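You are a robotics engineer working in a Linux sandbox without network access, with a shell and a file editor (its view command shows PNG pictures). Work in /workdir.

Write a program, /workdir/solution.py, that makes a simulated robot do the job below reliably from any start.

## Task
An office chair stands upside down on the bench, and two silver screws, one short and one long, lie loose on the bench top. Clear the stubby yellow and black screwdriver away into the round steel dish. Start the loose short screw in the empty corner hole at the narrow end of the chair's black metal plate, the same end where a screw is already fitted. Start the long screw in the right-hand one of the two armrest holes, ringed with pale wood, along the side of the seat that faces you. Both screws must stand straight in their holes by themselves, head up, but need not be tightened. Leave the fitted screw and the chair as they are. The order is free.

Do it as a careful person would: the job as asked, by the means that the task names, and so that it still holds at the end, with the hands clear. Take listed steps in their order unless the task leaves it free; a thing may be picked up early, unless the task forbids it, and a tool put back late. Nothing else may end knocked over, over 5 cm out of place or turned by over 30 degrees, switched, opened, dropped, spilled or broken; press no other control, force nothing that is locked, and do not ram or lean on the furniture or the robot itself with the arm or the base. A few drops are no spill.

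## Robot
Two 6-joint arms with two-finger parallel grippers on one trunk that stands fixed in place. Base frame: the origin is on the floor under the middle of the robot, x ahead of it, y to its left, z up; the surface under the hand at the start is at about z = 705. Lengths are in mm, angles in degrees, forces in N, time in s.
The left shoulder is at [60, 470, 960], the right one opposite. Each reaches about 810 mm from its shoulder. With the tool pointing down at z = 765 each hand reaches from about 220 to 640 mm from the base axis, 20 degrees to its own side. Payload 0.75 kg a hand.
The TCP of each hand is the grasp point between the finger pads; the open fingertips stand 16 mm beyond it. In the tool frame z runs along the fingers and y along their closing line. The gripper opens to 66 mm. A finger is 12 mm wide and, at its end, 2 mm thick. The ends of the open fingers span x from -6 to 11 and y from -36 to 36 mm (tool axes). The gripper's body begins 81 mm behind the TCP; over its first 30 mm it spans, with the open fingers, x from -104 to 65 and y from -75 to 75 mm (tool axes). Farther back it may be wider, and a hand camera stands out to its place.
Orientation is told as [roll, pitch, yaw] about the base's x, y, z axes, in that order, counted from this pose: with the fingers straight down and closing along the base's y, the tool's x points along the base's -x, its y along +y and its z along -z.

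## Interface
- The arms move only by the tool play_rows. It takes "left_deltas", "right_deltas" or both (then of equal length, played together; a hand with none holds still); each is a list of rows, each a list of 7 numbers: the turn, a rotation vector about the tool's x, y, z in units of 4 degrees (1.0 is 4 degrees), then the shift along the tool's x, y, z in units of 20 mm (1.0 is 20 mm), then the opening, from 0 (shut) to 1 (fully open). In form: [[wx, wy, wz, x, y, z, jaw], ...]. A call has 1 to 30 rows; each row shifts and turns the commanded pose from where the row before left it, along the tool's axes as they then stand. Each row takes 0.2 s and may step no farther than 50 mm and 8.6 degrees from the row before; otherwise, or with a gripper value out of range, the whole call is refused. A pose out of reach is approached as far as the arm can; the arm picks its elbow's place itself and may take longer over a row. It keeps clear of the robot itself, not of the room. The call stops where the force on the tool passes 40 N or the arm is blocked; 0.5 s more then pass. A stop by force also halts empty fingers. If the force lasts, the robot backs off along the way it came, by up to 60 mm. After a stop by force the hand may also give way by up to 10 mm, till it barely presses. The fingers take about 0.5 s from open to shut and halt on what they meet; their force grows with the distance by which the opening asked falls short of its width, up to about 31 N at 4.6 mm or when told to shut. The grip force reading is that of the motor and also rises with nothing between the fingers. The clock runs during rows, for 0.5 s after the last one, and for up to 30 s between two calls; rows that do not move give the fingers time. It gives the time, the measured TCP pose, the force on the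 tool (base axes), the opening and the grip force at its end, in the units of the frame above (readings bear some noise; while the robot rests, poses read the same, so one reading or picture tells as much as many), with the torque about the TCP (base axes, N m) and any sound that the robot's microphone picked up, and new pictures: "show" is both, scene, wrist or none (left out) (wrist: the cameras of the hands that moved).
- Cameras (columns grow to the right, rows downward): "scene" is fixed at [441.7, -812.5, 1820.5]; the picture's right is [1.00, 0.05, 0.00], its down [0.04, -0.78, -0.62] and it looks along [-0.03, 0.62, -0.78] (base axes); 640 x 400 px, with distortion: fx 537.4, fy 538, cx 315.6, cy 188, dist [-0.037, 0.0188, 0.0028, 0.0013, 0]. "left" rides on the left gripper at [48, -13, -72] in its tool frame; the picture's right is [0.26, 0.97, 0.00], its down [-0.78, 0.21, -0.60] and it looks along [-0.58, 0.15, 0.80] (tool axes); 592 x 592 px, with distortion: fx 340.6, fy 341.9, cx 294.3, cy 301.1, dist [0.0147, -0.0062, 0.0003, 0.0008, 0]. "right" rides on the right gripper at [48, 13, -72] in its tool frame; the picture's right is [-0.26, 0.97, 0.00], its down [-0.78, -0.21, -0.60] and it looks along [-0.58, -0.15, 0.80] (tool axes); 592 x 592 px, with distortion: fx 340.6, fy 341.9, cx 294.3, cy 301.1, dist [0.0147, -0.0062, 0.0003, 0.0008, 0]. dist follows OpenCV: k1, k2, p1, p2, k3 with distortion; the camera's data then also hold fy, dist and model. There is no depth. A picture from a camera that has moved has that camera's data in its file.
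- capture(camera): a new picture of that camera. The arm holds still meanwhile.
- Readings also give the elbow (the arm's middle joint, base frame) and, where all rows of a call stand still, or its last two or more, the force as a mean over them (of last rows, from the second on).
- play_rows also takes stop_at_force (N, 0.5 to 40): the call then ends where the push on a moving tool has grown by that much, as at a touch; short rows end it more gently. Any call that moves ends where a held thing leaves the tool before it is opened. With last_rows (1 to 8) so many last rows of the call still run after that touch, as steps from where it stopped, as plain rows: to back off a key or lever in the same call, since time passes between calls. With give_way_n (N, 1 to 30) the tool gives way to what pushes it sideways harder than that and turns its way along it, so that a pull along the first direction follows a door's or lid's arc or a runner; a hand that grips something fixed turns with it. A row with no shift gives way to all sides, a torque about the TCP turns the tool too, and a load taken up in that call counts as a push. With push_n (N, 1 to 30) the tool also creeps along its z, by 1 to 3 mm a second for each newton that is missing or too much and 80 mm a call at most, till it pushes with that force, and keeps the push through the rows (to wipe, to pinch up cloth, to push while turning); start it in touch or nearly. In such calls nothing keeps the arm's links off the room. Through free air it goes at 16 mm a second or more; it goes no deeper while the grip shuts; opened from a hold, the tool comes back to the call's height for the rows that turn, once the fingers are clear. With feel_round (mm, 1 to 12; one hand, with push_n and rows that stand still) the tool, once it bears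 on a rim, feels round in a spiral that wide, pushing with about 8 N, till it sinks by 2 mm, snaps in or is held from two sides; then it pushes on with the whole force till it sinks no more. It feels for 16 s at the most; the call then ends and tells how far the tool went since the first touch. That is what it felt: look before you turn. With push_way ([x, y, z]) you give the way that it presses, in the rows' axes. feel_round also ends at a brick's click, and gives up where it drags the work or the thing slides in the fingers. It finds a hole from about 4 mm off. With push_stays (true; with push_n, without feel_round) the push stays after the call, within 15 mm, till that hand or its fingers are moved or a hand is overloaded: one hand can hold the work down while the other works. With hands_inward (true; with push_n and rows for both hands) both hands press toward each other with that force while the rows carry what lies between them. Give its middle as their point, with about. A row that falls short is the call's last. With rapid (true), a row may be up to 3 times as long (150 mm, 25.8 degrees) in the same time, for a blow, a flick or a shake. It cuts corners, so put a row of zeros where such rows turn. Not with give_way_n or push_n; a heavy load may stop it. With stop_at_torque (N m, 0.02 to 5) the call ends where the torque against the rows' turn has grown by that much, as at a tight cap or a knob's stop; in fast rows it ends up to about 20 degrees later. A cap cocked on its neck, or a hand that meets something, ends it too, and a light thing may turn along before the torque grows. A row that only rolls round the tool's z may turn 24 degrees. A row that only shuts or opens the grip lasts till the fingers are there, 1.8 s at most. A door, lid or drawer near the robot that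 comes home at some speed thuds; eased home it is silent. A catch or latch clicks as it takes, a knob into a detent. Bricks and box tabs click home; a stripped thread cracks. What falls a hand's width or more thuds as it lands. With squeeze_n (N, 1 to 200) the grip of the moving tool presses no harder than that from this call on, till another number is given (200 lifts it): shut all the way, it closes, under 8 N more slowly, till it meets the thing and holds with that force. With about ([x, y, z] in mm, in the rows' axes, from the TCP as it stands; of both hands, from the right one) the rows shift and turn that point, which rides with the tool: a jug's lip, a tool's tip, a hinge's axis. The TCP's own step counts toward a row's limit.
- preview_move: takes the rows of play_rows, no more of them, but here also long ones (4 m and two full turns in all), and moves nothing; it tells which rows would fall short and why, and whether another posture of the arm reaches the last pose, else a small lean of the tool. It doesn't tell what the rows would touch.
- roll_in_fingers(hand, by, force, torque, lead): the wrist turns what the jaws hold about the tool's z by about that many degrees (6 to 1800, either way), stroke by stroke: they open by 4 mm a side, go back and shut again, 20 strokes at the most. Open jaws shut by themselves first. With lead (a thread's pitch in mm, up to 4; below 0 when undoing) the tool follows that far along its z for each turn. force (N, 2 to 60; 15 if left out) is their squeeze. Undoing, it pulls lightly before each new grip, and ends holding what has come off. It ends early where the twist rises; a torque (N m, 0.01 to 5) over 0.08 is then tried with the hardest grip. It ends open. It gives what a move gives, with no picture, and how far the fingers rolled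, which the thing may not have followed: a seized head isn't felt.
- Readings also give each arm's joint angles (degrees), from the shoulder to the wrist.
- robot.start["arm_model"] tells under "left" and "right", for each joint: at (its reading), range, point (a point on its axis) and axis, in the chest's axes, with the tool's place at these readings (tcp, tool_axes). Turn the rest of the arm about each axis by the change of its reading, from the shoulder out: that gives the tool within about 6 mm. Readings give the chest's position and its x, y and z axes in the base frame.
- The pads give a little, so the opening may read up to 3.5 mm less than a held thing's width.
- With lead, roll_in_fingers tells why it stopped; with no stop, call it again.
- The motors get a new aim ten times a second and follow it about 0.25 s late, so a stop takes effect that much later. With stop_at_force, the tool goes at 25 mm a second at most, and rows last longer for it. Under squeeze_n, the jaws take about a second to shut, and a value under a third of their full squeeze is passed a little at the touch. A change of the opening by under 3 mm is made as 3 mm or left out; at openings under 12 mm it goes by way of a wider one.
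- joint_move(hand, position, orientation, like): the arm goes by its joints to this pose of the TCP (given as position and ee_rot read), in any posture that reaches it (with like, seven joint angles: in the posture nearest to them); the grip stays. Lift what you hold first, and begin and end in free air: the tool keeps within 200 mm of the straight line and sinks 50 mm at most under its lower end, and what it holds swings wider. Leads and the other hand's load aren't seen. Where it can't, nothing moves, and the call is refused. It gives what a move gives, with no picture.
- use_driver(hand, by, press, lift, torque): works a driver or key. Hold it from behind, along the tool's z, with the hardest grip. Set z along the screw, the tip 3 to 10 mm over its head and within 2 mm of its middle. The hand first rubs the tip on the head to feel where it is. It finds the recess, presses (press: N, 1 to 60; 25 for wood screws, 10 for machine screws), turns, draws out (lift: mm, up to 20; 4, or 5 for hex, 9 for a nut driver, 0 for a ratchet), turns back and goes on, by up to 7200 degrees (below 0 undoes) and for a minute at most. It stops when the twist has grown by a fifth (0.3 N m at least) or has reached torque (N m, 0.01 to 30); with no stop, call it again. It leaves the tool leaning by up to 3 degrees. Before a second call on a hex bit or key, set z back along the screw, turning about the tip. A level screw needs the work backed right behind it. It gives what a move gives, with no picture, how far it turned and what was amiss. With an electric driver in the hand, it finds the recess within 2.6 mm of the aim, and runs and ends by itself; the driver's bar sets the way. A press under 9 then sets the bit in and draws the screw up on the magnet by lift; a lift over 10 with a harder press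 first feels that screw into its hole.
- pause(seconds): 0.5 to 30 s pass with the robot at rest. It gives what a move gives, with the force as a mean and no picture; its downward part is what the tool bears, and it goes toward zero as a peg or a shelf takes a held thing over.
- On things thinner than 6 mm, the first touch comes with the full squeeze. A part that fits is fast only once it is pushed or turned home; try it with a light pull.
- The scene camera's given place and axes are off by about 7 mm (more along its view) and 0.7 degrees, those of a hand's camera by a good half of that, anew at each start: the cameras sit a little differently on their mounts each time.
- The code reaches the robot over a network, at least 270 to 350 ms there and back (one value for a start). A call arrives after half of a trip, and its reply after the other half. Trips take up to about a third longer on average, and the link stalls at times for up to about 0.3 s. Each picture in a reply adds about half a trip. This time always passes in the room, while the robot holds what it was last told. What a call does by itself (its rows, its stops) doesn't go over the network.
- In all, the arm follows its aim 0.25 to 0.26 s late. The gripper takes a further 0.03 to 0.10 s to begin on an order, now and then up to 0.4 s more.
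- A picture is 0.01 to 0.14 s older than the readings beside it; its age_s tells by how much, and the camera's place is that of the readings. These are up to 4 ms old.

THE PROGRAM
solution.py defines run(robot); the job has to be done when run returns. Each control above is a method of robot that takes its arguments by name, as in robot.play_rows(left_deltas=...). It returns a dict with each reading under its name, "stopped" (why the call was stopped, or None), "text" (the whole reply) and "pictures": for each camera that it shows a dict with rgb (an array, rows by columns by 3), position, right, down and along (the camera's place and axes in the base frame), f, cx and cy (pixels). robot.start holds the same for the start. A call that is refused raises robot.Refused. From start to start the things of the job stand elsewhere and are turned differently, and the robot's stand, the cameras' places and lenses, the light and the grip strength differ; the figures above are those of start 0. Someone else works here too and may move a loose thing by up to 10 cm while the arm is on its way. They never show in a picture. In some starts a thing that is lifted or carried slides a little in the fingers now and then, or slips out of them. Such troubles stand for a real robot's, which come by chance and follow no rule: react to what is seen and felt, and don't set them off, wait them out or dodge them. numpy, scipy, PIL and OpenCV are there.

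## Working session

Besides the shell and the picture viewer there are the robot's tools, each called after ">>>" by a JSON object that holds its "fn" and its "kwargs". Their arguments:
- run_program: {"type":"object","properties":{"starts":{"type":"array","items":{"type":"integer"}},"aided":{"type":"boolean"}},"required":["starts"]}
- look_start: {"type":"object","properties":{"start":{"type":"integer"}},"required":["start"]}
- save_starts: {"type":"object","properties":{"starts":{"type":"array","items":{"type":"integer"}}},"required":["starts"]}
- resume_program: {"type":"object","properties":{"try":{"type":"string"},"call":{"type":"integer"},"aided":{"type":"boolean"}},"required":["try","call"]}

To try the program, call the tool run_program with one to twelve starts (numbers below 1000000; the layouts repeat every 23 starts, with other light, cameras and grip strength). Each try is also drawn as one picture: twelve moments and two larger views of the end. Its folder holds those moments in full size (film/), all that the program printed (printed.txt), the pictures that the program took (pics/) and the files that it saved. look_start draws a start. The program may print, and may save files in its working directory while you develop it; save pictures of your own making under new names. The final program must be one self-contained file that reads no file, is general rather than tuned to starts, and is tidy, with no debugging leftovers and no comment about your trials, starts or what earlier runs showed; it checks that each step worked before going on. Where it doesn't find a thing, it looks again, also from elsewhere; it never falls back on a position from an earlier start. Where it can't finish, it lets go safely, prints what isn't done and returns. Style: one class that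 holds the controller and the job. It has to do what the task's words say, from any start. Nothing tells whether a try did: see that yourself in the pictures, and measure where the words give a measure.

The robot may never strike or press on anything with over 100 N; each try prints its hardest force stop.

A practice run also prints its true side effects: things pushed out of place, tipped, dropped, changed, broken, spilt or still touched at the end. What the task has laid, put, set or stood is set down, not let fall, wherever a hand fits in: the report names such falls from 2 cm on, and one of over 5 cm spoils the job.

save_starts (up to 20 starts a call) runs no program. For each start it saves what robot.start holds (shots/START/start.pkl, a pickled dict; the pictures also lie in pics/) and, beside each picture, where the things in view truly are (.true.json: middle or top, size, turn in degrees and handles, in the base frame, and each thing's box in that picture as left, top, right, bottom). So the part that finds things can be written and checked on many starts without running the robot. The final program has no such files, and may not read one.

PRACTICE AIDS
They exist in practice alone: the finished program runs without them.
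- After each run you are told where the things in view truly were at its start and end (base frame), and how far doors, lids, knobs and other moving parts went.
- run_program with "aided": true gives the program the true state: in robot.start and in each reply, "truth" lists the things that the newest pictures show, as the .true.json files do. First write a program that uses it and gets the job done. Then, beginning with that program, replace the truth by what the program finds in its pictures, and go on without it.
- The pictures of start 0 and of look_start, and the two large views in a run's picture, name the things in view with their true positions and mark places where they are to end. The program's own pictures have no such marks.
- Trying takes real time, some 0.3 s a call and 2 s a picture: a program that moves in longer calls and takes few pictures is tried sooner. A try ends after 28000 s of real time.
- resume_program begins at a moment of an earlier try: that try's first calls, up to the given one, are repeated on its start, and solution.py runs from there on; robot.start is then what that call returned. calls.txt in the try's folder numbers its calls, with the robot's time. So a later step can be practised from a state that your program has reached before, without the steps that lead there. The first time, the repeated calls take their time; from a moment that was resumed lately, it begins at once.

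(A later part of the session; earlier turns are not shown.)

```bash
cd /workdir; cat parts/50_find.py
```

```text
    # ------------------------------------------------------------------ finding things

    @staticmethod
    def lay_pattern(points, cues, turns):
        """Where and how turned a pattern scores highest; a cue is a map, spots of the pattern and their weights."""
        grain = points[1, 0, 0] - points[0, 0, 0]
        best = Record(score=-np.inf)
        for turn in turns:
            score = sum(weight * np.roll(cue, -np.round(about_z(turn)[:2, :2] @ spot[:2] / grain).astype(int), (0, 1))
                        for cue, spots, weights in cues for spot, weight in zip(spots, weights))
            if score.max() > best.score:
                best = Record(score=score.max(), heading=turn, axes=about_z(turn), place=points[peak(score)])
        return best

    def find_chair(self):
        """Lays the pattern of pale armrest holes, black parts and grey cloth on a map of the seat's level."""
        points, colour = self.mosaic(self.views, np.array([620, 0, self.bench + SEAT_THICKNESS]), 600, 3.)
        pale, shade = np.log(colour.min(2)), disc_mean(np.log(colour.mean(2)), 3)
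        wood = np.clip(disc_mean(pale, 3) - np.maximum(disc_mean(pale, 13, 8), -.3), 0, .6)
        chair = self.lay_pattern(points, [(wood, ARMREST_HOLES, [1.5, 2, .7, .4]),
                                          (np.clip(-shade, -.3, .5), BLACK_SPOTS, [.5] * 6),
                                          (.2 - np.clip(np.abs(shade - .1), .2, .8), CLOTH_SPOTS, [.7] * 5)], range(-70, 71))
        chair.rods = np.vstack([CHAIR_RODS] + [self.leg(turn) for turn in range(0, 360, 12)])
        chair.berth = LEG_BERTH
        return chair if chair.score > 2 else None

    @staticmethod
    def leg(turn):
        return np.c_[LEG_RODS[:, :3] @ about_z(turn).T, LEG_RODS[:, 3:6] @ about_z(turn).T, LEG_RODS[:, 6]]

    def find_legs(self):
        """Turns the five legs until they lie on the dark bars that the pictures show above the seat."""
        turns = np.arange(360)
        axis = LEG_RODS[0, :3] + np.linspace(.4, .95, 12)[:, None] * (LEG_RODS[0, 3:6] - LEG_RODS[0, :3])
        points = self.chair.place + axis @ (self.chair.axes @ about_z(turns)).swapaxes(1, 2)
        total, count = np.zeros(360), np.zeros(360)
        for view in self.views:
            sight = points - self.camera(view.hand, view.joints)[0]
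            across = 34 * unit(np.cross(sight, points[:, -1:] - points[:, :1]))
            spots = self.pixels(view, np.array([points, points + across, points - across]))
            seen = (sample(np.pad(self.free_sight(view, 8)[1:-1, 1:-1], 1), spots) > 0).all(0)
            on, above, below = sample(view.shade, spots)
            total += (seen * np.clip(np.minimum(above, below) - on, -.3, 1)).sum(1)
            count += seen.sum(1)
        scores = total.reshape(5, 72).sum(0) / (count.reshape(5, 72).sum(0) + 20)
        scores = ndimage.gaussian_filter1d(scores, 2, mode='wrap')
        return scores.argmax(), scores.max()

    def find_dish(self, views):
        """The dish: the round edges of its bright rim and floor, each looked for at its own height."""
        distances = self.grid(np.zeros(3), DISH_RADIUS + 10, 2.)[..., :2]
        outward, distances = unit(distances + 1e-6), length(distances)
        scores = []
        for height, edges in (DISH_HEIGHT, ((DISH_RADIUS - 7, 1), (DISH_RADIUS - 1, -1))), (DISH_FLOOR, ((FLOOR_RADIUS, -1),)):
            points, colour = self.mosaic(views, np.array([380, 0, self.bench + height]), 480, 2.)
            slopes = np.stack(np.gradient(np.log(colour.mean(2))), axis=-1)
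            slopes *= (ndimage.minimum_filter((colour != 1).any(2), 3) / (length(slopes) + .06))[..., None]
            ring = sum(sign * np.exp(-((distances - radius) / 3) ** 2) for radius, sign in edges)
            scores.append(sum(cv2.filter2D(slopes[..., k], -1, ring * outward[..., k]) for k in (0, 1)) / np.abs(ring).sum())
        score = np.sqrt(np.prod(np.maximum(scores, 0), axis=0)) * (self.chair_distance(points) > DISH_RADIUS / 2)
        return [Record(name='dish', place=points[peak(score)] - DISH_FLOOR * UP, score=score.max())] * int(score.max() > .15)

    def find_driver(self, views, near, reach):
        """The stubby screwdriver on a level top: a yellow belly between black collars and yellow rings, then bright steel."""
        points, colour = self.mosaic(views, near + 1.3 * HANDLE_RADIUS * UP, reach + 70, 1.5)
        red, green, blue = np.moveaxis(np.log(np.float32(colour)), 2, 0)
        yellow = np.clip(5 * (np.minimum(red, green) - blue - np.abs(red - green) / 2 - .3), 0, 1)
        yellow[~self.lies_at(points, near[2], 20)] = 0
        steel = np.clip(disc_mean(blue, 2) - disc_mean(blue, 8, 5), 0, .5) * (disc_mean(yellow, 25) > .01)
        belly = [(-5, -7), (-5, 7), (4, -7), (4, 7), (12, -4), (12, 4)]
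        rings = [(-27.5, -8), (-27.5, 0), (-27.5, 8), (30, -4), (30, 4)]
        plain = [(-19, -8), (-19, 0), (-19, 8), (0, -23), (0, 23), (20, -18), (20, 18), (42, 0), (42, -14), (42, 14), (-42, 0)]
        driver = self.lay_pattern(points, [(np.minimum(disc_mean(yellow, 3.5), .5), belly, [1] * 6),
                                           (np.minimum(disc_mean(yellow, 2), .15), rings, [2] * 5),
                                           (disc_mean(yellow, 1.5), plain, [-1] * 11),
                                           (steel, [(38, 0), (47, 0)], [.7, .7])], range(0, 360, 4))
        driver.place = np.r_[driver.place[:2], near[2]]
        return [Record(name='screwdriver', place=driver.place, heading=driver.heading, score=driver.score,
                       grip=driver.place + HANDLE_RADIUS * UP, bank=24., opening=54., width=31.)] * int(driver.score > 3)

    def find_bare_bench(self, near):
        """Points of the bench with room round them: it looks there as it does round a point that is known to be on it."""
        points, colour = self.mosaic(self.views, np.array([400, 0, self.bench]), 480, 6.)
        shade = cv2.GaussianBlur(np.log(colour), (0, 0), 1)
        shade -= np.median(shade[length(points - near) < 70], axis=0)
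        plain = (np.abs(shade.mean(2)) < .4) & (np.ptp(shade, axis=2) < .15) & (colour != 1).any(2)
        plain &= (self.chair_distance(points) > 0) & (points[..., 0] > SLAB_FRONT + 40)
        return points[ndimage.distance_transform_edt(plain, 6.) > 45]

    def climb(self, score, start, spread, rounds=7, count=500):
        """The numbers near a first guess that score highest, found by narrowing down on the best of random ones."""
        mean, scatter = np.array(start, float), np.diag(np.square(spread))
        for _ in range(rounds):
            guesses = self.random.multivariate_normal(mean, scatter, count)
            best = guesses[np.argsort(-score(guesses))[:count // 16]]
            mean, scatter = best.mean(0), np.cov(best.T) + scatter / 12
        return mean

    def outline_match(self, view, tips, axes, parts, blur):
        """How clearly a picture shows the outline of screws with these tips and axes.

        The parts are runs of outline points, each told by its distance from the tip, radius and angle round the
        axis. A point counts by the step across it, looked for at least blur mm to either side: a step in brightness
        or, on the bluish bench, in colour.
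        """
        picture = view.warmth if tips[..., 2].mean() < self.bench + SEAT_THICKNESS / 2 else view.shade
        sight = tips + 12 * axes - self.camera(view.hand, view.joints)[0]
        step = max(blur, 1.2 * length(sight).mean() / view.lens[0, 0])
        sight = unit(sight)
        across = unit(np.cross(axes, sight))
        upward = np.cross(sight, across)
        backward = np.cross(across, axes) * np.sign((axes * sight).sum(-1, keepdims=True))
        tips, axes, across, upward, backward = (v[:, None, None] for v in (tips, axes, across, upward, backward))
        along, radius, angle = np.moveaxis(parts[..., None], -2, 0)
        cosine, sine = np.cos(np.radians(angle)), np.sin(np.radians(angle))
        edge = tips + along * axes + radius * (cosine * across + sine * backward)
        spots, outer = self.pixels(view, np.array([edge, edge + step * (cosine * across - sine * upward)]))
        inside, outside, beyond = (sample(picture, spots + (outer - spots) * k) for k in (-1, 1, 2.5))
        steps = np.maximum(inside - outside, .7 * (outside - inside)) - .7 * np.abs(outside - beyond)
        return np.exp(np.log(np.clip(steps.mean(-1), -.02, .7) + .06).mean(-1)) - .06

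    @staticmethod
    def outline(size, shank, tip=True, head=True):
        """The parts of a screw's outline that can be seen: a stretch of the shank, and perhaps the two ends."""
        run = np.linspace(0, 1, 7)
        low, high = shank
        parts = [(low + (high - low) * (half + run) / 2, SHANK_RADIUS, side) for half in (0, 1) for side in (0, 180)]
        if tip:
            parts += [(0, SHANK_RADIUS - .4, first + 50 * run) for first in (40, 90)]
        if head:
            parts += [(size - 3, HEAD_RADIUS - .2, side + 90 * (run - .5)) for side in (0, 180)]
            parts += [(size - 1.3, HEAD_RADIUS - 1.2, -50 - 80 * run)]
        return np.array([np.stack(np.broadcast_arrays(*part, run)[:3], axis=-1) for part in parts])

    @staticmethod
    def lying(guesses, size):
        """Tips and axes of screws that lie on a level top, given the point under their middle and their heading."""
        slope = (HEAD_RADIUS - SHANK_RADIUS) / (size - 3)
        axes = unit(slope * UP - heading(guesses[..., 3]))
        return guesses[..., :3] + (SHANK_RADIUS + slope * size / 2) * UP - axes * size / 2, axes

    def lying_screw(self, name, place, direction, score=0.):
        size = SCREW_LENGTHS[name]
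        tip, axis = self.lying(np.r_[place, direction], size)
        return Record(name=name, place=place, heading=direction, score=score, tip=tip, axis=axis,
                      grip=tip + axis * (size - HEAD_HEIGHT / 2), bank=12., opening=30., width=11.3)

    def fit_lying_screw(self, name, views, near, spread=2.5, directions=(-180, 180)):
        """How a screw best fits the pictures round a point of a level top, with its heading within a range."""
        size = SCREW_LENGTHS[name]
        parts = self.outline(size, (1.5, size - 7))
        beyond = [self.outline(size, shank, tip=False, head=False) for shank in ((-9, -2), (size + 2, size + 9))]

        def score(guesses, blur, parts=parts):
            return np.mean([self.outline_match(view, *self.lying(guesses, size), parts, blur) for view in views], axis=0)

        rise = 1.5 if len(views) > 1 else .001
        rough = np.column_stack([near + self.random.normal(0, [spread, spread, rise], (3000, 3)), self.random.uniform(*directions, 3000)])
        first = rough[score(rough, 1.5).argmax()]
        fits = [self.climb(lambda guesses: score(guesses, 1.), first + [0, 0, 0, turn], [2, 2, rise, 8], 4, 300) for turn in (0, 180)]
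        fits = np.array([self.climb(lambda guesses: score(guesses, 0), fit, [.6, .6, rise / 2, 2], 4, 200) for fit in fits])
        scores = score(fits, 0) - .7 * np.max([score(fits, 0, end) for end in beyond], axis=0)
        return self.lying_screw(name, fits[scores.argmax(), :3], fits[scores.argmax(), 3], scores.max())

    def sight_head(self, name, view, mouth, axis):
        """The line of sight to the head of a screw that stands in a hole roughly along an axis; the eye is told from the hole."""
        size, depth = SCREW_LENGTHS[name], self.holes[name].depth
        parts = self.outline(size, (depth + 1.5, size - 7), tip=False)
        eye, middle = self.camera(view.hand, view.joints)[0], mouth + axis * (size / 2 - depth)
        across = unit(np.cross(axis, middle - eye))

        def moved(guesses):
            axes = unit(axis + np.tan(np.radians(guesses[..., 2:])) * across)
            return middle + guesses[..., :2] @ [across, axis] - axes * size / 2, axes

        rough = self.climb(lambda guesses: self.outline_match(view, *moved(guesses), parts, .8), np.zeros(3), [2, 2.5, 8], 4, 1000)
        fit = self.climb(lambda guesses: self.outline_match(view, *moved(guesses), parts, 0), rough, [.5, .7, 2], 5, 300)
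        tip, axis = moved(fit[None])
        return Record(eye=eye - mouth, way=unit(tip[0] + axis[0] * (size - HEAD_HEIGHT / 2) - eye),
                      score=self.outline_match(view, tip, axis, parts, 0)[0])

    def find_tip(self, views, tip, axis):
        """Where a held screw really ends, and how clearly, given roughly where it is in the last of some pictures.

        It is the patch of the tip's shape that is, in all of them, most unlike what they show on both sides of it.
        """
        sight = unit(tip - self.camera(views[-1].hand, views[-1].joints)[0])
        across = unit(np.cross(axis, sight))
        along, aside = np.arange(-90, 130)[:, None] / 10, np.arange(-65, 66) / 10
        spots = np.float32(self.pixels(views[-1], tip + along[..., None] * axis + aside[:, None] * across))
        strips = np.log([cv2.GaussianBlur(cv2.remap(view.rgb, spots, None, cv2.INTER_LINEAR) + 25., (0, 0), 2) for view in views])
        strips -= np.linspace(strips[:, :, :10].mean(2), strips[:, :, -10:].mean(2), len(aside), axis=2)
        unlike = np.hypot(strips.mean(-1), 4 * (strips[..., 0] - strips[..., 2])).min(0)
        unlike /= unlike + .4 * unlike[140:, 40:-40].mean() + .01
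        shank, rows = np.abs(aside[20:-20]) < SHANK_RADIUS, along[60:150]
        bulge = abs(sight @ axis) / length(np.cross(sight, axis)) * np.sqrt(np.maximum((SHANK_RADIUS - .5) ** 2 - aside[20:-20] ** 2, 0))
        inside = shank & (rows > -bulge)
        nearness = np.exp(-(ndimage.distance_transform_edt(inside) + ndimage.distance_transform_edt(~inside)) ** 2 / 150)
        weights = sum(share * nearness * part / (nearness * part).sum() for share, part in ((1, inside), (-.5, ~shank), (-.5, shank & ~inside)))
        score = cv2.matchTemplate(np.float32(unlike), np.float32(weights), cv2.TM_CCORR)
        row, column = peak(score)
        return tip + along[30 + row] * axis + aside[45 + column] * across, score.max()

    def sees(self, view, point, room=10.):
        spots = self.pixels(view, point + room * np.array([[1, 0, 0], [-1, 0, 0], [0, 1, 0], [0, -1, 0], [0, 0, 0]]))
        return sample(np.pad(self.free_sight(view, 3)[1:-1, 1:-1], 1), spots).all()

    def find_screws(self, views, near, reach):
        """The screws that lie on a level top."""
        points, colour = self.mosaic(views, near + 4 * UP, reach + 35, 1.5)
        shade = np.log(colour.mean(2))
        detail = np.abs(cv2.GaussianBlur(shade, (0, 0), .7) - cv2.GaussianBlur(shade, (0, 0), 3))
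        glint = disc_mean(detail, 9) / (disc_mean(detail, 22, 14) + .015)
        glint[~self.lies_at(points, near[2], 8) | (points[..., 0] < SLAB_FRONT + 10) | (length(points - near) > 1.4 * reach)] = 0
        glint[ndimage.distance_transform_edt(disc_mean(colour[..., 0] - 2 * colour[..., 2], 2) < 0, 1.5) < 20] = 0
        for top, radius in self.obstacles.values():
            glint[length((points - top)[..., :2]) < radius + 15] = 0
        screws = []
        for _ in range(2 + int(reach // 80)):
            if glint.max() <= 0:
                break
            spot = points[peak(glint)]
            glint[length(points - spot) < 25] = 0
            close = sorted((view for view in views if self.sees(view, spot)),
                           key=lambda view: length(self.camera(view.hand, view.joints)[0] - spot))[:4]
            if close:
                best = max((self.fit_lying_screw(name, close, spot - 4 * UP) for name in SCREW_LENGTHS), key=lambda fit: fit.score)
                screws += [best] * int(best.score > .12 and self.is_silver(close, np.linspace(best.tip, best.grip, 12)))
        return screws

    def is_silver(self, views, points):
        red, _, blue = np.mean([sample(np.float32(view.rgb[..., k]), self.pixels(view, points)) for view in views for k in range(3)],
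                               axis=1).reshape(-1, 3).mean(0)
        return red > 75 and abs(np.log((red + 10) / (blue + 10))) < .2

    def level_under(self, points, margin=0.):
        """The level of the seat or of the bench, whichever lies under these points; the seat counts as wider by the margin."""
        return self.bench + SEAT_THICKNESS * (self.chair_distance(points * [1, 1, 0] + (self.bench + 10) * UP) < margin)

    def lies_at(self, points, level, margin):
        return np.abs(self.level_under(points, margin) - level) < SEAT_THICKNESS / 2

    def find(self, name, views, near, reach):
        """What looks like the named thing in these pictures, on the bench or the seat round a point, the clearest first."""
        if name == 'dish':
            return self.find_dish(views)
        finder = self.find_driver if name == 'screwdriver' else self.find_screws
        found = [thing for level in (self.bench, self.bench + SEAT_THICKNESS) for thing in finder(views, np.r_[near[:2], level], reach)]
        return sorted((thing for thing in found if thing.name == name), key=lambda thing: -thing.score / (1 + length(thing.place - near) / 200))

    def nut_scores(self, picture, spots):
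        """How well the edges round each point of a map follow the two circles of a nut in the wood."""
        shades = np.log(cv2.GaussianBlur(picture, (0, 0), 1) + 25)
        down, across = np.gradient(np.dstack([shades.mean(2), 1.5 * (shades[..., 0] - shades[..., 2])]), HOLE_GRAIN, axis=(0, 1))
        edges = ((down + 1j * across) ** 2).sum(-1) / ((down ** 2 + across ** 2).sum(-1) + .01)
        rings = sum(np.exp(-((length(spots) - radius) / .3) ** 2) for radius in (BORE_RADIUS, NUT_RADIUS))
        rings = rings / rings.sum() * np.exp(2j * np.radians(bearing(spots)))
        return cv2.filter2D(edges.real, -1, rings.real) + cv2.filter2D(edges.imag, -1, rings.imag)

    def slot_scores(self, picture, spots, view, near):
        """How well the shades round each point of a map are accounted for by a dark-walled slot with a nut under it."""
        sight = near - self.camera(view.hand, view.joints)[0]
        under = spots - PLATE_THICKNESS * sight[:2] / sight[2]
        top, bottom = (length(np.maximum(np.abs(u @ self.chair.axes[:2, :2]) - [0, SLOT_STRETCH], 0)) - SLOT_RADIUS
                       for u in (spots, under))
        window, inside = top < 3, (top < 0) & (bottom < 0)
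        regions = [(top < -.4) & ~inside, np.abs(top) < .4] + [inside & (length(under) < radius) for radius in (99, NUT_RADIUS, BORE_RADIUS)]
        blur = np.exp(-.8 * length(spots @ (self.pixels(view, near + np.eye(3)[:2]) - self.pixels(view, near))) ** 2)
        layers = [np.ones(window.shape), spots[..., 0], spots[..., 1]]
        layers += [cv2.filter2D(np.float64(region), -1, blur / blur.sum()) for region in regions if region.sum() > 20]
        basis, mixing = np.linalg.qr(np.array(layers)[:, window].T)
        kernels = np.zeros((len(layers), *window.shape))
        kernels[:, window] = basis.T
        shades = np.log(np.float64(picture) + 25)
        shares = np.array([cv2.filter2D(shades, -1, kernel) for kernel in kernels])
        total = cv2.filter2D((shades ** 2).sum(-1), -1, np.float64(window)) - (shares[:3] ** 2).sum((0, -1))
        dark_wall = np.tensordot(np.linalg.pinv(mixing)[3], shares.sum(-1), 1) < 0
        return dark_wall * (shares[3:] ** 2).sum((0, -1)) / (total + .005 * window.sum())

    def find_hole(self, name, view, near, reach):
        """The line of sight to a screw's hole, and its place on the level of the point near it; None if it isn't seen."""
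        spots, points = self.grid(np.zeros(3), 11, HOLE_GRAIN)[..., :2], self.grid(near, reach + 11, HOLE_GRAIN)
        picture, seen = self.from_above(view, near, reach + 11, HOLE_GRAIN)
        score = self.nut_scores(picture, spots) / .38 if name == 'long screw' else self.slot_scores(picture, spots, view, near) / .5
        score *= (length(points - near) < reach) & ndimage.minimum_filter(seen, int(14 / HOLE_GRAIN))
        eye, place = self.camera(view.hand, view.joints)[0], points[peak(score)]
        return Record(eye=eye, way=unit(place - eye), place=place, score=score.max()) if score.max() > 1 else None

    @staticmethod
    def crossing(sights):
        """The point nearest to some lines of sight, and by how much the worst of them misses it."""
        across = np.array([np.eye(3) - np.outer(sight.way, sight.way) for sight in sights])
        eyes = np.array([sight.eye for sight in sights])
        point = np.linalg.lstsq(across.sum(0), np.einsum('nij,nj->i', across, eyes))[0]
        return point, length(np.einsum('nij,nj->ni', across, point - eyes)).max()
```

```bash
cd /workdir; cat parts/60_steps.py
```

```text
    # ------------------------------------------------------------------ looking round

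    def look_round(self, outlooks):
        """Pictures from both hands, drawn back over the slab."""
        return [self.remember(self.photograph(hand)) for hand in sorted(HANDS, key=self.is_parked)
                for outlook in outlooks if self.travel(hand, self.drawn_back(hand, *outlook))]

    def look_at(self, hands, target, elevation=80., azimuth=None, distance=85.):
        """A picture of a point from as near the wished side, height and distance as one of the hands can get, or None."""
        azimuths, tilts, rolls, distances = combinations(range(0, 360, 12), range(0, 90, 10), (0, 45, 90, 180, -90, -45),
                                                         (85, 120, 170, 230))
        axes = leaning(azimuths, tilts, rolls)
        places = target - axes[..., 2] * distances[:, None]
        options = []
        for hand in hands:
            sight = target - places - axes @ self.arms[hand].camera_place
            wish = leaning(bearing(sight) if azimuth is None else azimuth, 90 - elevation)[..., 2]
            hidden = np.min([self.chair_distance(target - unit(sight) * back) for back in (30, 60, 100, 150)], axis=0) < 3
            cost = 5 * length(unit(sight) - wish) + np.abs(distances - distance) / 60 + np.abs(rolls) / 360 + 10 * hidden
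            options.append(self.choose(hand, places, axes, cost + self.is_parked(hand) / 2, 0))
        for option in sorted(filter(None, options), key=lambda option: option.cost):
            if self.travel(option.hand, option.entry):
                return self.photograph(option.hand)
        return None

    def survey(self):
        """Draws both hands back, calibrates them on the room, and finds the chair with its legs."""
        for hand in HANDS:
            self.remember(self.view_from(hand, self.robot.start['pictures'][hand]))
            self.line_to(hand, np.r_[140, self.pose(hand)[0][1:]])
        for hand in HANDS:
            self.park(hand)
        for outlooks in OUTLOOKS, MORE_OUTLOOKS:
            self.look_round(outlooks)
            self.calibrate()
            self.chair = self.find_chair()
            if self.chair:
                break
        else:
            raise RuntimeError('the chair was not found')
        for hand in HANDS:
            toward = bearing(self.chair.place - [190, -self.arms[hand].sign * 210, 0]) * self.arms[hand].sign
            if self.travel(hand, self.drawn_back(hand, (190, 210, 1000), toward, 62)):
                self.remember(self.photograph(hand))
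        turn, score = self.find_legs()
        if score > .05:
            self.chair.rods = np.vstack([CHAIR_RODS] + [self.leg(turn + 72 * k) for k in range(5)])
        self.last_seen = dict.fromkeys(('dish', 'screwdriver', *SCREW_LENGTHS), (self.chair.place * [.5, .5, 0] + self.bench * UP))
        for dish in self.find_dish(self.views):
            self.note_dish(dish)
        things = self.find('screwdriver', self.views, self.on_chair(np.array([-100, 0, 0])), 250)
        things += self.find_screws(self.views, np.array([420, 0, self.bench]), 450)
        for thing in sorted(things, key=lambda thing: thing.score):
            self.last_seen[thing.name] = thing.place
        self.bare_bench = self.find_bare_bench(self.last_seen['long screw'])

    def note_dish(self, dish):
        self.last_seen['dish'] = dish.place
        self.obstacles['dish'] = dish.place + (DISH_FLOOR + 2 * HANDLE_RADIUS) * UP, DISH_RADIUS

    def on_chair(self, spot):
        return self.chair.place + spot @ self.chair.axes.T

    def locate(self, name):
        """Finds a loose thing by a close look: where it was last seen, or else where a new look round suggests."""
        near = self.last_seen[name]
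        for outlooks in None, OUTLOOKS, MORE_OUTLOOKS:
            guesses = [thing.place for thing in self.find(name, self.look_round(outlooks), near, 320)] if outlooks else [near]
            for guess, elevation in product(guesses[:3], (80, 55)):
                view = self.look_at(HANDS, guess, elevation, distance=200 if name == 'dish' else 85)
                found = self.find(name, [view], guess, 130) if view else []
                if found:
                    self.last_seen[name] = found[0].place
                    return found[0]
        raise RuntimeError(f'the {name} was not found')

    def locate_hole(self, name):
        """Finds a screw's hole where the lines of sight of three low looks from different sides cross.

        The looks are kept, each with the place that it gives for the hole, to see the screw from there later.
        """
        near = self.on_chair(HOLES[name])
        sights = []
        for elevation, azimuth in product((35, 50), (-55, 0, 55, 30, -30, -80, 80)):
            view = self.look_at(HANDS, near + 10 * UP, elevation, self.chair.heading + azimuth)
            sight = view and self.find_hole(name, view, near, 25)
            if not sight:
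                continue
            sight.hand, sight.posture = view.hand, self.joints(view.hand)
            for first, second in zip(*np.triu_indices(len(sights), 1)):
                looks = [sights[first], sights[second], sight]
                place, miss = self.crossing(looks)
                spread = np.linalg.svd(unit([look.way[:2] for look in looks]))[1][1]
                if miss < 4 and spread > .7 and abs(place[2] - near[2]) < LEVEL_DOUBT:
                    for look in looks:
                        look.place = look.eye + look.way * ((place - look.eye) @ look.way)
                    return Record(place=place, looks=looks, depth=BORE_DEPTH + HOLES[name][2], stood=None)
            sights.append(sight)
        raise RuntimeError(f'the hole for the {name} was not found')

    # ------------------------------------------------------------------ moving what lies on a top

    @staticmethod
    def grasp_axes(direction, pitch, bank, roll):
        """Tool axes that close across a lying thing, leaning along it by the pitch and sideways by the bank."""
        return about_z(direction) @ about_x(bank) @ leaning(0., pitch, roll)

    @staticmethod
    def fingertip_level(places, axes, opening):
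        return places[..., 2] + axes[..., 2, :] @ FINGER_END - np.abs(axes[..., 2, :2]) @ [6, opening / 2 + 2]

    def grasp_places(self, middle, axes, level, opening):
        """Where the TCP has to be for the pads to take a thing round this middle, with the fingertips just on the top."""
        places = middle - 4 * axes[..., 2] + (2 * axes[..., 2:, 0] - FINGER_END[0]) * axes[..., 0]
        return places + axes[..., 2] * (np.maximum(level - self.fingertip_level(places, axes, opening), 0) / axes[..., 2, 2])[..., None]

    def plan_transfer(self, thing, spots, directions, cost):
        """The hand and poses that best take a lying thing and lay it down with its grip at one of the spots."""
        banks = np.linspace(-thing.bank, thing.bank, 7)
        index, end_banks = combinations(range(len(spots)), banks)
        index = index.astype(int)
        plans = []
        for hand, pitch, roll in product(HANDS, (0, -12, 12, -24, 24, -36, 36), (0, 180)):
            axes = self.grasp_axes(thing.heading, pitch, banks, roll)
            places = self.grasp_places(thing.grip, axes, thing.place[2], thing.opening)
            take = self.choose(hand, places, axes, np.abs(banks) / 6 + abs(pitch) / 15)
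            if take:
                axes = self.grasp_axes(directions[index], pitch, end_banks, roll)
                places = spots[index] - axes @ ((thing.grip - take.place) @ take.axes)
                leave = self.choose(hand, places, axes, cost[index] + np.abs(end_banks) / 6)
                plans += [(take, leave)] if leave else []
        if not plans:
            raise RuntimeError(f'no hand can move the {thing.name}')
        return min(plans, key=lambda plan: plan[0].cost + plan[1].cost)

    def see_again(self, hand, thing, level):
        """A lying thing as a picture from just above it shows it on a top at this level; None if it lies otherwise now."""
        view = self.photograph(hand)
        eye = self.camera(hand, view.joints)[0]
        near = eye + (thing.place - eye) * (eye[2] - level) / (eye[2] - thing.place[2])
        if thing.name in SCREW_LENGTHS:
            found = [self.fit_lying_screw(thing.name, [view], near, 6., thing.heading + np.array([-15, 15]))]
        else:
            found = self.find_driver([view], near, 20)
        return next((new for new in found if new.score > .08 and abs(wrap(new.heading - thing.heading)) < 20
                     and length(new.place - near) < 25), None)

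    def straddle(self, thing, take):
        """Sets the open fingertips down on both sides of a lying thing; returns the thing as last seen, or None.

        The touch tells the true level of the top. A screw is looked at again from there, and the fingers are set anew if they are off.
        """
        hand, direction = take.hand, thing.heading
        self.line_to(hand, take.place + 40 * UP, take.axes)
        level = thing.place[2]
        for touches in range(6):
            thing = self.see_again(hand, thing, level)
            if thing is None:
                return None
            axes = about_z(thing.heading - direction) @ take.axes
            place = self.grasp_places(thing.grip, axes, level, thing.opening)
            if touches and (np.abs((place - self.pose(hand)[0]) @ axes) < [2, 1.3, 3]).all():
                return thing
            if touches:
                self.lift(hand, 8)
            rest = self.come_down(hand, place, axes, 4 if touches else LEVEL_DOUBT, leeway=.7)
            if rest is None or rest[2] > place[2] + LEVEL_DOUBT + 3:
                return None
            if thing.name not in SCREW_LENGTHS:
                return thing
            level = self.fingertip_level(*self.pose(hand), thing.opening)
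        return None

    def pick_up(self, thing, take):
        """Grips and lifts a lying thing; returns how it is held, or None."""
        hand = take.hand
        if not self.travel(hand, take.entry):
            return None
        self.set_jaws(hand, thing.opening)
        seen = self.straddle(thing, take)
        if seen:
            place, axes = self.pose(hand)
            if abs(self.set_jaws(hand, 0) / thing.width - 1) < .2:
                self.taken_from = Record(hand=hand, place=place, axes=axes, thing=seen,
                                         entry=self.joints_for(hand, place + RISE * UP, axes))
                self.lift(hand, RISE)
                return self.hold_of(seen, place, axes) if self.still_held() else None
            self.set_jaws(hand, thing.opening)
        self.withdraw(hand)
        return None

    @staticmethod
    def hold_of(thing, place, axes):
        """A thing's grip in the tool's axes, and a screw's tip and axis, once the pads have centred it."""
        hold = Record(name=thing.name, grip=(thing.grip - place) @ axes * [1, 0, 1], measured=False)
        if thing.name in SCREW_LENGTHS:
            hold.axis = unit(thing.axis @ axes * [1, 0, 1])
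            hold.tip = hold.grip - hold.axis * (SCREW_LENGTHS[thing.name] - HEAD_HEIGHT / 2)
        return hold

    def still_held(self):
        """Whether the fingers still have what they took; if not, it is to be looked for under the hand."""
        hand, thing = self.taken_from.hand, self.taken_from.thing
        self.play(hand, [self.still_row(hand)] * 2)
        if self.width(hand) > .25 * thing.width:
            return True
        place = self.pose(hand)[0]
        self.last_seen[thing.name] = np.r_[place[:2], self.level_under(place)]
        self.withdraw(hand)
        return False

    def carry(self, goal):
        """Takes the held thing to the posture above a pose; tells whether it got there, and lays it back if it can't."""
        for _ in range(3):
            arrived = self.travel(goal.hand, goal.entry)
            if not self.still_held():
                return False
            if arrived:
                return True
        self.put_back()
        return False

    def lay_down(self, leave, thing):
        """Lowers the held thing till it lies, and lets go of it."""
        self.come_down(leave.hand, leave.place, leave.axes, LEVEL_DOUBT, leeway=2.)
        place, axes = self.pose(leave.hand)
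        self.last_seen[thing.name] = np.r_[place[:2], self.level_under(place)]
        self.set_jaws(leave.hand, thing.width + 14)
        self.withdraw(leave.hand)

    def put_back(self):
        """Lays what is held where it was taken from or, if the way there is barred, on what is under the hand."""
        leave = self.taken_from
        if not self.travel(leave.hand, leave.entry):
            place, axes = self.pose(leave.hand)
            leave = Record(hand=leave.hand, place=np.r_[place[:2], self.level_under(place) + 16], axes=axes, thing=leave.thing)
        self.lay_down(leave, leave.thing)

    def withdraw(self, hand):
        """Lifts the empty hand clear and opens it."""
        self.taken_from = None
        place = self.pose(hand)[0]
        self.lift(hand, max(self.level_under(place, 20) + RISE + 20 - place[2], 0))
        self.set_jaws(hand, FULL_OPENING)

    def clear_driver(self):
        """Lays the stubby screwdriver in the middle of the dish, and sees that it lies there."""
        self.obstacles.pop('dish', None)
        for _ in range(8):
            dish, driver = self.locate('dish'), self.locate('screwdriver')
            if length((driver.place + BELLY * heading(driver.heading) - dish.place)[:2]) < DISH_RADIUS / 2:
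                return
            directions = np.arange(0., 360, 15)
            spots = dish.place + (DISH_FLOOR + HANDLE_RADIUS) * UP - .8 * BELLY * heading(directions)
            take, leave = self.plan_transfer(driver, spots, directions, np.zeros(len(spots)))
            if self.pick_up(driver, take) and self.carry(leave):
                found = self.find_dish([self.photograph(leave.hand)])
                if found and length(found[0].place - dish.place) < 15:
                    leave.place = leave.place + found[0].place - dish.place
                    self.lay_down(leave, driver)
                else:
                    self.put_back()
        raise RuntimeError('it would not stay in the dish')
```

```bash
cd /workdir; cat parts/70_screws.py; cat dj.py; cat full.py; cat x_rel.py; cat rel.py
```

```text
    # ------------------------------------------------------------------ starting the screws

    @staticmethod
    def upright(axes, hold):
        """The nearest tool axes with which the held screw stands head up."""
        return rotation(np.degrees(np.cross(axes @ hold.axis, UP))) @ axes

    def slanted_grasps(self, screw, grips, directions):
        """The poses that take a screw by its head with the shank standing out ahead of the fingers, in the camera's sight."""
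        axes = self.grasp_axes(directions, SLANT, 0., 180.)
        return self.grasp_places(grips, axes, grips[..., 2] - (screw.grip - screw.place)[2], screw.opening), axes

    def plan_insertions(self, name):
        """For each hand that can set a screw in its hole, the best pose, with the hold that a slanted grasp gives.

        If a leg of the chair is in the way of both, the berth that the legs are given is narrowed.
        """
        hole, screw = self.holes[name], self.lying_screw(name, np.zeros(3), 0.)
        hold = self.hold_of(screw, *self.slanted_grasps(screw, screw.grip, 0.))
        azimuths = np.arange(-120., 121, 2)
        axes = self.upright(leaning(azimuths, 85 - SLANT), hold)
        places = hole.place - hole.depth * UP - axes @ hold.tip
        for self.chair.berth in LEG_BERTH, LEG_BERTH / 2, 0.:
            plans = [self.choose(hand, places, axes, np.abs(azimuths - bearing(hole.place - arm.shoulder)) / 30, 60.)
                     for hand, arm in self.arms.items()]
            plans = sorted(filter(None, plans), key=lambda plan: plan.cost)
            if plans:
                return [plan for plan in plans if plan.cost < plans[0].cost + 3]
        raise RuntimeError('no hand reaches its hole')

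    def lay_handy(self, screw, plans):
        """Lays a screw on bare bench or cloth, turned so that a hand which reaches its hole can take it at a slant.

        If no hand gets it to such a place, it is laid where one of those hands can at least take it over.
        """
        spots = np.vstack([self.random.permutation(self.bare_bench)[:400], self.on_chair(HANDY_SPOTS)])
        for name, place in self.last_seen.items():
            spots = spots[length(spots - place) > {'dish': DISH_RADIUS + 45, screw.name: 0}.get(name, 65)]
        index, directions = combinations(range(len(spots)), range(0, 360, 15))
        floors = spots[index.astype(int)]
        grips = floors + (screw.grip - screw.place)[2] * UP
        slanted = [self.slanted_grasps(screw, grips, directions + turn) for turn in (-10, 10)]
        straight = self.grasp_axes(directions, 0., 0., 0.)
        cost = np.min([plan.cost + np.minimum(np.max([self.rate(plan.hand, *grasps, RISE) for grasps in slanted], axis=0),
                                              self.rate(plan.hand, floors + 16 * UP, straight, RISE) + 12) for plan in plans], axis=0)
        good = np.isfinite(cost)
        take, leave = self.plan_transfer(screw, grips[good], directions[good], (cost + length(grips - screw.grip) / 200)[good])
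        if self.pick_up(screw, take) and self.carry(leave):
            self.lay_down(leave, screw)

    def take_screw(self, name):
        """Takes a lying screw at a slant, if need be after laying it handier, and carries it to its hole.

        Returns the plan for that hand and the hold, which is None if the screw isn't there.
        """
        plans = self.plan_insertions(name)
        for _ in range(3):
            self.note_dish(self.locate('dish'))
            screw = self.locate(name)
            for plan in plans:
                take = self.choose(plan.hand, *self.slanted_grasps(screw, screw.grip[None], np.array([screw.heading])), np.zeros(1))
                if take and take.cost < 4:
                    hold = self.pick_up(screw, take)
                    return plan, hold if hold and self.carry(plan) else None
            self.lay_handy(screw, plans)
        return None, None

    def hover(self, plan, hold, spot):
        """Brings the screw down upright till its tip is at a spot; returns a picture from there, or None if it isn't seen.

        The pictures on the way tell how it sits in the fingers. At first its angle is known from how it was taken,
        but not how far it stands out; later its head stays where it is, but each touch may swing it.
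        """
        hand, reach, views = plan.hand, SCREW_LENGTHS[hold.name] - HEAD_HEIGHT / 2, []
        axes = self.upright(plan.axes, hold)
        for rise in 18, 9, 0:
            self.line_to(hand, spot + rise * UP - axes @ hold.tip, axes, step=10)
            views.append(self.photograph(hand))
        place, axes = self.pose(hand)
        tip = place + axes @ hold.tip
        for _ in range(2):
            tip, clarity = self.find_tip(views, tip, axes @ hold.axis)
        if clarity < .23:
            return None
        tip, eye = (np.array([tip, self.camera(hand, views[-1].joints)[0]]) - place) @ axes
        if not hold.measured:
            hold.grip = (tip + hold.axis * reach) * [1, 0, 1]
        sight = unit(tip - eye)
        nearest = eye + sight * ((hold.grip - eye) @ sight)
        hold.tip = nearest + sight * np.sqrt(max(reach ** 2 - length(nearest - hold.grip) ** 2, 0))
        hold.axis, hold.measured = unit(hold.grip - hold.tip), True
        return views[-1]

    def set_in(self, plan, hold):
        """Brings the held screw's tip into its hole; tells whether it is there.

        The tip first touches down short of the hole, which tells how far along the line of sight the hole is. Then it
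        is set lightly on that place, and on places round it, till it sinks.
        """
        hand, hole = plan.hand, self.holes[hold.name]
        ways = about_z(bearing(plan.axes[:, 2]))
        first_axis, aims = hold.axis, list(AIMS)
        for _ in range(len(AIMS) + 6):
            view = aims and self.hover(plan, hold, hole.place + ways @ ([2, 0, 8] if aims[0] else [-5, 0, 14]))
            if not (self.still_held() and view and hold.axis @ first_axis > np.cos(np.radians(MOST_SWING))):
                return False
            sight = self.find_hole(hold.name, view, hole.place, 10)
            if not sight or length(rotation_vector(self.upright(plan.axes, hold) @ self.pose(hand)[1].T)) > MOST_SLOPE:
                continue
            if aims[0]:
                hole.place = sight.place
                mouth = hole.place + ways @ [*aims.pop(0), -HOLES[hold.name][2]]
                tip = self.sink(hand, mouth, 2.2, hold.tip, .3, FINE_STEP, 3.)
                if tip is not None and tip[2] < mouth[2] - 2 and length((tip - mouth)[:2]) < 3:
                    return True
            else:
                tip = self.come_down(hand, sight.place + ways @ [-7, 0, 0], self.upright(plan.axes, hold), 6, hold.tip, 3., FINE_STEP)
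                if tip is not None and abs(tip[2] - sight.place[2]) < 7:
                    hole.place = sight.place + sight.way * (tip[2] - sight.place[2]) / sight.way[2]
                    aims.pop(0)
            self.nudge(hand, 6 * UP, hold.tip)
        return False

    def let_go(self, plan, hold):
        """Lets go of a screw that is in its hole, easing the grip first so that any strain on it ends without a jerk."""
        hand, hole = plan.hand, self.holes[hold.name]
        hole.stood = Record(plan=plan, hold=hold, taken_from=self.taken_from)
        for squeeze in 14, 8, 4:
            self.play(hand, [self.still_row(hand)] * 4, squeeze_n=squeeze)
        self.set_jaws(hand, 26)
        self.play(hand, [self.still_row(hand)], squeeze_n=200)
        self.lift(hand, 30)
        self.withdraw(hand)
        self.last_seen[hold.name] = hole.place
        self.obstacles[hold.name] = hole.place + (SCREW_LENGTHS[hold.name] - hole.depth) * UP, 2 * HEAD_RADIUS

    def inspect(self, name):
        """The axis of the screw that stands in this hole, or None; the looks that found the hole show where its head is."""
        hole, axis = self.holes[name], UP
        height = SCREW_LENGTHS[name] - HEAD_HEIGHT / 2 - hole.depth
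        looks = sorted(hole.looks, key=lambda look: self.is_parked(look.hand))
        views = [(self.photograph(look.hand), look.place) for look in looks if self.travel(look.hand, look.posture)]
        for count in range(4):
            sights = [self.sight_head(name, view, mouth, axis) for view, mouth in views]
            sights = [sight for sight in sights if sight.score > .08]
            if len(sights) < 2:
                return None
            heads = [sight.eye + sight.way * (height - sight.eye[2]) / sight.way[2] for sight in sights]
            axis = unit(np.mean(heads, axis=0) + (hole.depth - BORE_DEPTH / 2) * UP)
            head, miss = self.crossing(sights)
            if count and miss < 2 and abs(head[2] - height) < 3:
                return axis
        return None

    def take_out(self, name, axis):
        """Takes a leaning screw by its head and lifts it out of its hole; returns the plan for that hand and the hold."""
        hole, reach = self.holes[name], SCREW_LENGTHS[name] - HEAD_HEIGHT / 2
        plan, grip = hole.stood.plan, hole.stood.hold.grip
        across = plan.axes[:, 1]
        axis = unit(axis - across * (axis @ across))
        axes = rotation(np.degrees(np.cross(UP, axis)) / 2) @ plan.axes
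        head = hole.place + (2 - hole.depth) * UP + axis * (reach - 2)
        if not self.travel(plan.hand, plan.entry):
            return None, None
        self.set_jaws(plan.hand, 32)
        if self.come_down(plan.hand, head + UP, axes, 0, grip, step=FINE_STEP) is None:
            self.withdraw(plan.hand)
            return None, None
        place, axes = self.pose(plan.hand)
        hold = self.hold_of(Record(name=name, grip=head, axis=axis), place, axes)
        self.set_jaws(plan.hand, 16)
        self.set_jaws(plan.hand, 0)
        self.taken_from = hole.stood.taken_from
        self.nudge(plan.hand, 10 * UP, grip)
        self.lift(plan.hand, 25)
        return plan, hold if self.still_held() else None

    def start_screw(self, name):
        """Stands a screw in its hole, and sees that it stands straight there by itself."""
        if name not in self.holes:
            self.holes[name] = self.locate_hole(name)
        for _ in range(12):
            axis = self.holes[name].stood and self.inspect(name)
            if axis is not None and length(axis[:2]) < np.sin(np.radians(MOST_LEAN)):
                return
            self.obstacles.pop(name, None)
            plan, hold = self.take_screw(name) if axis is None else self.take_out(name, axis)
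            if hold and self.set_in(plan, hold):
                self.let_go(plan, hold)
            elif self.taken_from:
                self.lift(plan.hand, RISE)
                self.put_back()
        raise RuntimeError('it would not stand straight in its hole')

    # ------------------------------------------------------------------ the job

    def attempt(self, step, *arguments):
        """Runs a step; if it fails, lays down what the hand holds and returns the reason."""
        try:
            step(*arguments)
        except (RuntimeError, self.robot.Refused) as reason:
            if self.taken_from and step != self.put_back:
                self.attempt(self.put_back)
            return reason
        return None

    def work(self):
        """Does each part of the job, goes over them all till they are seen to hold with nothing touched, and parks the hands."""
        failure = self.attempt(self.survey)
        if failure:
            print(f'Nothing is done: {failure}.')
            return
        parts = {'The screwdriver is not in the dish': (self.clear_driver,)}
        parts.update({f'The {name} is not started': (self.start_screw, name) for name in SCREW_LENGTHS})
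        for _ in range(4):
            self.touched = False
            failures = {undone: self.attempt(*part) for undone, part in parts.items()}
            if not self.touched:
                break
        for hand in HANDS:
            self.attempt(self.park, hand)
        print('\n'.join(f'{undone}: {failure}.' for undone, failure in failures.items() if failure) or 'The job is done.')


def run(robot):
    ChairJob(robot).work()
import sys,pickle,time,os
from job import *
import job
np.set_printoptions(suppress=True,linewidth=200,precision=2)
class Fake:
    def __init__(s,start): s.start=start
def pack(v):
    d=dict(v.__dict__); d.pop('shade',None); d.pop('warmth',None)
    if 'jpg' not in d: v.jpg=d['jpg']=cv2.imencode('.jpg',v.rgb,[cv2.IMWRITE_JPEG_QUALITY,98,cv2.IMWRITE_JPEG_SAMPLING_FACTOR,cv2.IMWRITE_JPEG_SAMPLING_FACTOR_444])[1]
    d.pop('rgb',None); return Record(**d)
def unpack(v):
    if not hasattr(v,'rgb'): v.rgb=cv2.imdecode(v.jpg,1)
    if not hasattr(v,'shade'): v.shade=np.log(cv2.GaussianBlur(np.float32(v.rgb[..., 0]), (0, 0), .6) + 25)
    if not hasattr(v,'warmth'): v.warmth=np.log(cv2.GaussianBlur(np.float32(v.rgb), (0, 0), .9) + 12) @ np.float32([2.5, .4, -2.5])
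    return v
class Lazy(list):
    def __getitem__(s,i):
        r=list.__getitem__(s,i); return [unpack(Record(**v.__dict__)) for v in r] if isinstance(i,slice) else unpack(Record(**r.__dict__))
def dump(j,name='state.pkl'):
    d={k:v for k,v in j.__dict__.items() if k not in ('robot','sift') and not callable(v)}
    d['views']=[pack(v) for v in d['views']]; d['reply']={k:v for k,v in d['reply'].items() if k!='pictures'}
    d['all']=[pack(v) for v in list.__iter__(d.get('all',[]))] if name.endswith('state.pkl') else []
    if not name.endswith('state.pkl'): d['steps']=[]
    pickle.dump(d,open(name,'wb'))
def load(name,robot=None,cls=ChairJob):
    j=cls.__new__(cls); j.__dict__.update(pickle.load(open(name,'rb'))); j.sift=cv2.SIFT_create(1200, contrastThreshold=.015); j.robot=robot
    j.views=[unpack(v) for v in j.views]; j.all=Lazy(getattr(j,'all',[]))
    if not isinstance(getattr(j,'obstacles',None),dict): j.obstacles={}
    for h in getattr(j,'holes',{}).values():
        if not hasattr(h,'stood'): h.stood=None
    if getattr(j,'bare_bench',None) is None and hasattr(j,'last_seen'):
        vs=j.views; j.views=vs[:16]; j.bare_bench=j.find_bare_bench(j.last_seen['long screw']); j.views=vs
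    if robot is not None:
        j.take_readings(robot.start)
        for a in j.arms.values(): a.command=a.joints+[0,-.9,0,0,0,0]
    return j
def draw(j,view,tip,axis,parts,half=40,z=5,centre=None):
    sight=unit(tip+12*axis-j.camera(view.hand,view.joints)[0]); ac=unit(np.cross(axis,sight)); bk=np.cross(ac,axis)*np.sign(axis@sight)
    al,r,an=parts.reshape(-1,3).T[...,None]; P=tip+al*axis+r*(np.cos(np.radians(an))*ac+np.sin(np.radians(an))*bk)
    return mark(j,view,P,tip+14*axis if centre is None else centre,half,z)
def mark(j,view,P,centre,half=40,z=5,text=''):
    u=j.pixels(view,P); c=np.round(j.pixels(view,centre)).astype(int)-half
    M=np.array([[z,0,-c[0]*z],[0,z,-c[1]*z]],float); im=cv2.warpAffine(view.rgb[...,::-1],M,(int(2*half*z),int(2*half*z)),flags=cv2.INTER_CUBIC)
    for p in (u-c)*z: cv2.circle(im,tuple(np.round(p).astype(int)),1,(0,0,255),-1)
    cv2.putText(im,text,(3,14),0,.5,(0,255,0))
    return im
def view_of(j,path,width=66):
    import json
    d=json.load(open(path[:-4]+'.json')); hand='left' if 'left' in os.path.basename(path) else 'right'; arm=j.arms[hand]
    R=rotation(rotation_vector(np.c_[d['right'],d['down'],d['along']]))@arm.camera_axes.T; p=np.array(d['position'])-R@arm.camera_place
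    d['rgb']=cv2.imread(path)[...,::-1].copy(); v=j.view_from(hand,d); v.joints=j.joints_for(hand,p,R); v.width=width
    return v
import contextlib,traceback,functools
def short(x):
    if isinstance(x,Record):
        if hasattr(x,'rgb'): return '<view %s %s>'%(x.hand,getattr(x,'n',''))
        return '{'+' '.join('%s=%s'%(k,short(v)) for k,v in x.__dict__.items() if k not in ('axes','thing','hold','bank','opening','width','eye','across','rods'))+'}'
    if isinstance(x,(list,tuple)): return '['+', '.join(short(v) for v in x[:4])+(',..' if len(x)>4 else '')+']'
    if isinstance(x,np.ndarray): return np.array2string(x,precision=2 if np.abs(x).max(initial=0)<2 else 1,separator=',').replace(' ','') if x.ndim==1 and x.size<8 else '<arr>'
    if isinstance(x,(float,np.floating)): return '%.2f'%x
    return str(x)
TRACE='survey find locate locate_hole plan_transfer pick_up carry lay_down put_back clear_driver plan_insertions lay_handy take_screw hover aim_at creep sink find_tip set_in leave_standing straddle see_again inspect start_screw come_down find_hole sight_head set_jaws calibrate find_dish take_out insert seat'.split()
class Dev(ChairJob):
    depth=0
    def __init__(s,robot):
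        s.all=Lazy(); s.calls=0; s.steps=[]; super().__init__(robot)
    def take_readings(s,reply):
        super().take_readings(reply); s.calls+=1
        if reply.get('stopped'): print('  '*s.depth+'!!STOP',reply['stopped'],flush=True)
    def view_from(s,hand,picture):
        v=super().view_from(hand,picture); v.n=len(s.all); v.errors=s.arms[hand].errors; v.truth=s.reply.get('truth'); v.call=s.calls-1; s.all.append(pack(v)); return v
    def travel(s,hand,goal):
        r=super().travel(hand,goal)
        if not r: print('  '*s.depth+'!!travel failed',hand,short(goal),short(s.joints(hand)),flush=True)
        return r
    point=np.zeros(3)
    def nudge(s,hand,offset,point=np.zeros(3),*a):
        s.point=point; s.busy=True; r=super().nudge(hand,offset,point,*a); s.busy=False; s.steps.append((s.calls-1,hand,offset,s.pose(hand),s.where(hand,point),s.arms[hand].command-s.arms[hand].joints)); return r
    def play(s,hand,rows,**o):
        r=super().play(hand,rows,**o)
        if len(rows)==1 and not o: s.steps.append((s.calls-1,hand,None,s.pose(hand),s.where(hand,s.point),None))
        return r
    def mark(s,name):
        dump(s,'at_%s.pkl'%name); print('MARK',name,'call',s.calls-1,flush=True)
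def traced(name):
    f=getattr(ChairJob,name)
    def g(s,*a,**k):
        d=s.depth; s.depth+=1; t=time.time(); big=name in('locate','locate_hole','pick_up','set_in','inspect','lay_handy','clear_driver','start_screw','take_out')
        if big: print('  '*d+'>%s %s @%d'%(name,short(a[0]) if a and isinstance(a[0],str) else '',s.calls-1),flush=True)
        try: r=f(s,*a,**k)
        finally: s.depth=d
        args={'find':a[:2],'find_hole':a[1:2],'fit_upright_screw':a[1:2],'come_down':a[1:2],'sink':a[1:2],'aim_at':a[2:3],'steer_over':a[1:2],'set_jaws':a[1:2]}.get(name,())
        print('  '*d+'%s%s = %s @%d %.0fs'%(name,short(args) if args else '',short(r),s.calls-1,time.time()-t),flush=True); return r
    return g
for n in TRACE:
    if hasattr(ChairJob,n): setattr(Dev,n,traced(n))
def dev_run(robot,body,state=None):
    t=time.time()
    with contextlib.redirect_stdout(open('log.txt','w')):
        j=load(state,robot,Dev) if state else Dev(robot)
        if state: j.calls-=1; j.depth=0
        try: body(j)
        except Exception: traceback.print_exc(file=sys.stdout)
        sys.stdout.flush()
    print('%.0f s'%(time.time()-t)); dump(j)

def truth(j,names=('short screw','long screw')):
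    for v in j.all[::-1][:1]:
        print('TRUTH',[(t['name'],t['centre'],t.get('tilt')) for t in (v.truth or []) if t['name'] in names and abs(t['centre'][2]-779)>1.5],flush=True)
_insp=Dev.inspect
def insp(s,name):
    r=_insp(s,name); truth(s,(name,)); return r
Dev.inspect=insp
_rel=Dev.let_go
def rel(s,plan,hold):
    s.cur=(plan,hold); s.mark('c%d'%(s.calls-1)); return _rel(s,plan,hold)
Dev.let_go=rel
_att=Dev.attempt
def att(s,step,*a):
    r=_att(s,step,*a); print('ATTEMPT',a,r); s.mark('c%d'%(s.calls-1)); return r
Dev.attempt=att

_si=Dev.set_in
def si(s,plan,hold):
    s.cur=(plan,hold); s.mark('c%d'%(s.calls-1)); return _si(s,plan,hold)
Dev.set_in=si
_hov=Dev.hover
def hov(s,plan,hold,spot):
    r=_hov(s,plan,hold,spot); v=s.all[-1]; p,R=s.pose(plan.hand)
    t=[t for t in v.truth or [] if t['name']==hold.name and t['centre'][2]>795]
    print('  '*s.depth+'HOLD',short(hold.tip),short(hold.axis),*[('true tilt %d c %s'%(t['tilt'],short((t['centre']-p)@R))) for t in t]); return r
Dev.hover=hov
import sys; sys.path.insert(0,'/workdir')
from dj import *
def run(robot): dev_run(robot,lambda j: j.work())
import sys; sys.path.insert(0,'/workdir')
from dj import *
def tr(j,h,name):
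    v=j.photograph(h); t=[(t['centre'],t['tilt']) for t in v.truth if t['name']==name and t['centre'][2]>783]
    return t[0] if t else None
def settle(j,h,hold):
    name=hold.name; hole=j.holes[name]; B=about_z(bearing(j.pose(h)[1][:,2])); var='ABC'[j.count%3]; j.count+=1
    def say(tag): print('REL',var,tag,'head',short((j.where(h,hold.grip)-hole.place)@B),'tip',short((j.where(h,hold.tip)-hole.place)@B),tr(j,h,name),flush=True)
    say('in')
    if var=='B': j.rest_on_wall(h,hold)
    j.ease(h)
    if var=='C': j.rest_on_wall(h,hold)
    say('eased'); j.set_jaws(h,26); say('open')
Dev.settle=settle
def body(j):
    j.count=0
    j.survey(); j.clear_driver()
    name='short screw' if j.random.random()<2 and int(abs(j.robot.start['left_position'][0])*10)%2 else 'long screw'
    print('NAME',name)
    hole=j.holes[name]=j.locate_hole(name); t=time.time()
    for k in range(40):
        if j.calls>1300: break
        try:
            axis=hole.stood and j.inspect(name)
            j.obstacles.pop(name,None)
            plan,hold=j.take_screw(name) if axis is None else j.take_out(name,axis)
            if hold and j.set_in(plan,hold): j.let_go(plan,hold)
            elif j.taken_from: j.lift(plan.hand,RISE); j.put_back()
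        except RuntimeError as e: print('ERR',e); break
def run(robot): dev_run(robot,body)
import sys; sys.path.insert(0,'/workdir')
from dj import *
import pickle
def setup(j,state):
    h=j.taken_from.hand; name=j.taken_from.thing.name; arm=j.arms[h]
    arm.command=pickle.load(open(state,'rb'))['arms'][h].command
    p0=j.pose(h)[0]; B=about_z(bearing(j.pose(h)[1][:,2]))
    def say(tag):
        v=j.photograph(h); print(tag,j.calls-1,'w',j.width(h),'F',j.reply[h+'_grasp_force'],short((j.pose(h)[0]-p0)@B),'lead',np.round(arm.command-arm.joints,2),[(t['centre'],t['tilt']) for t in v.truth if t['name']==name and t['centre'][2]>783],flush=True)
    return h,arm,say
```

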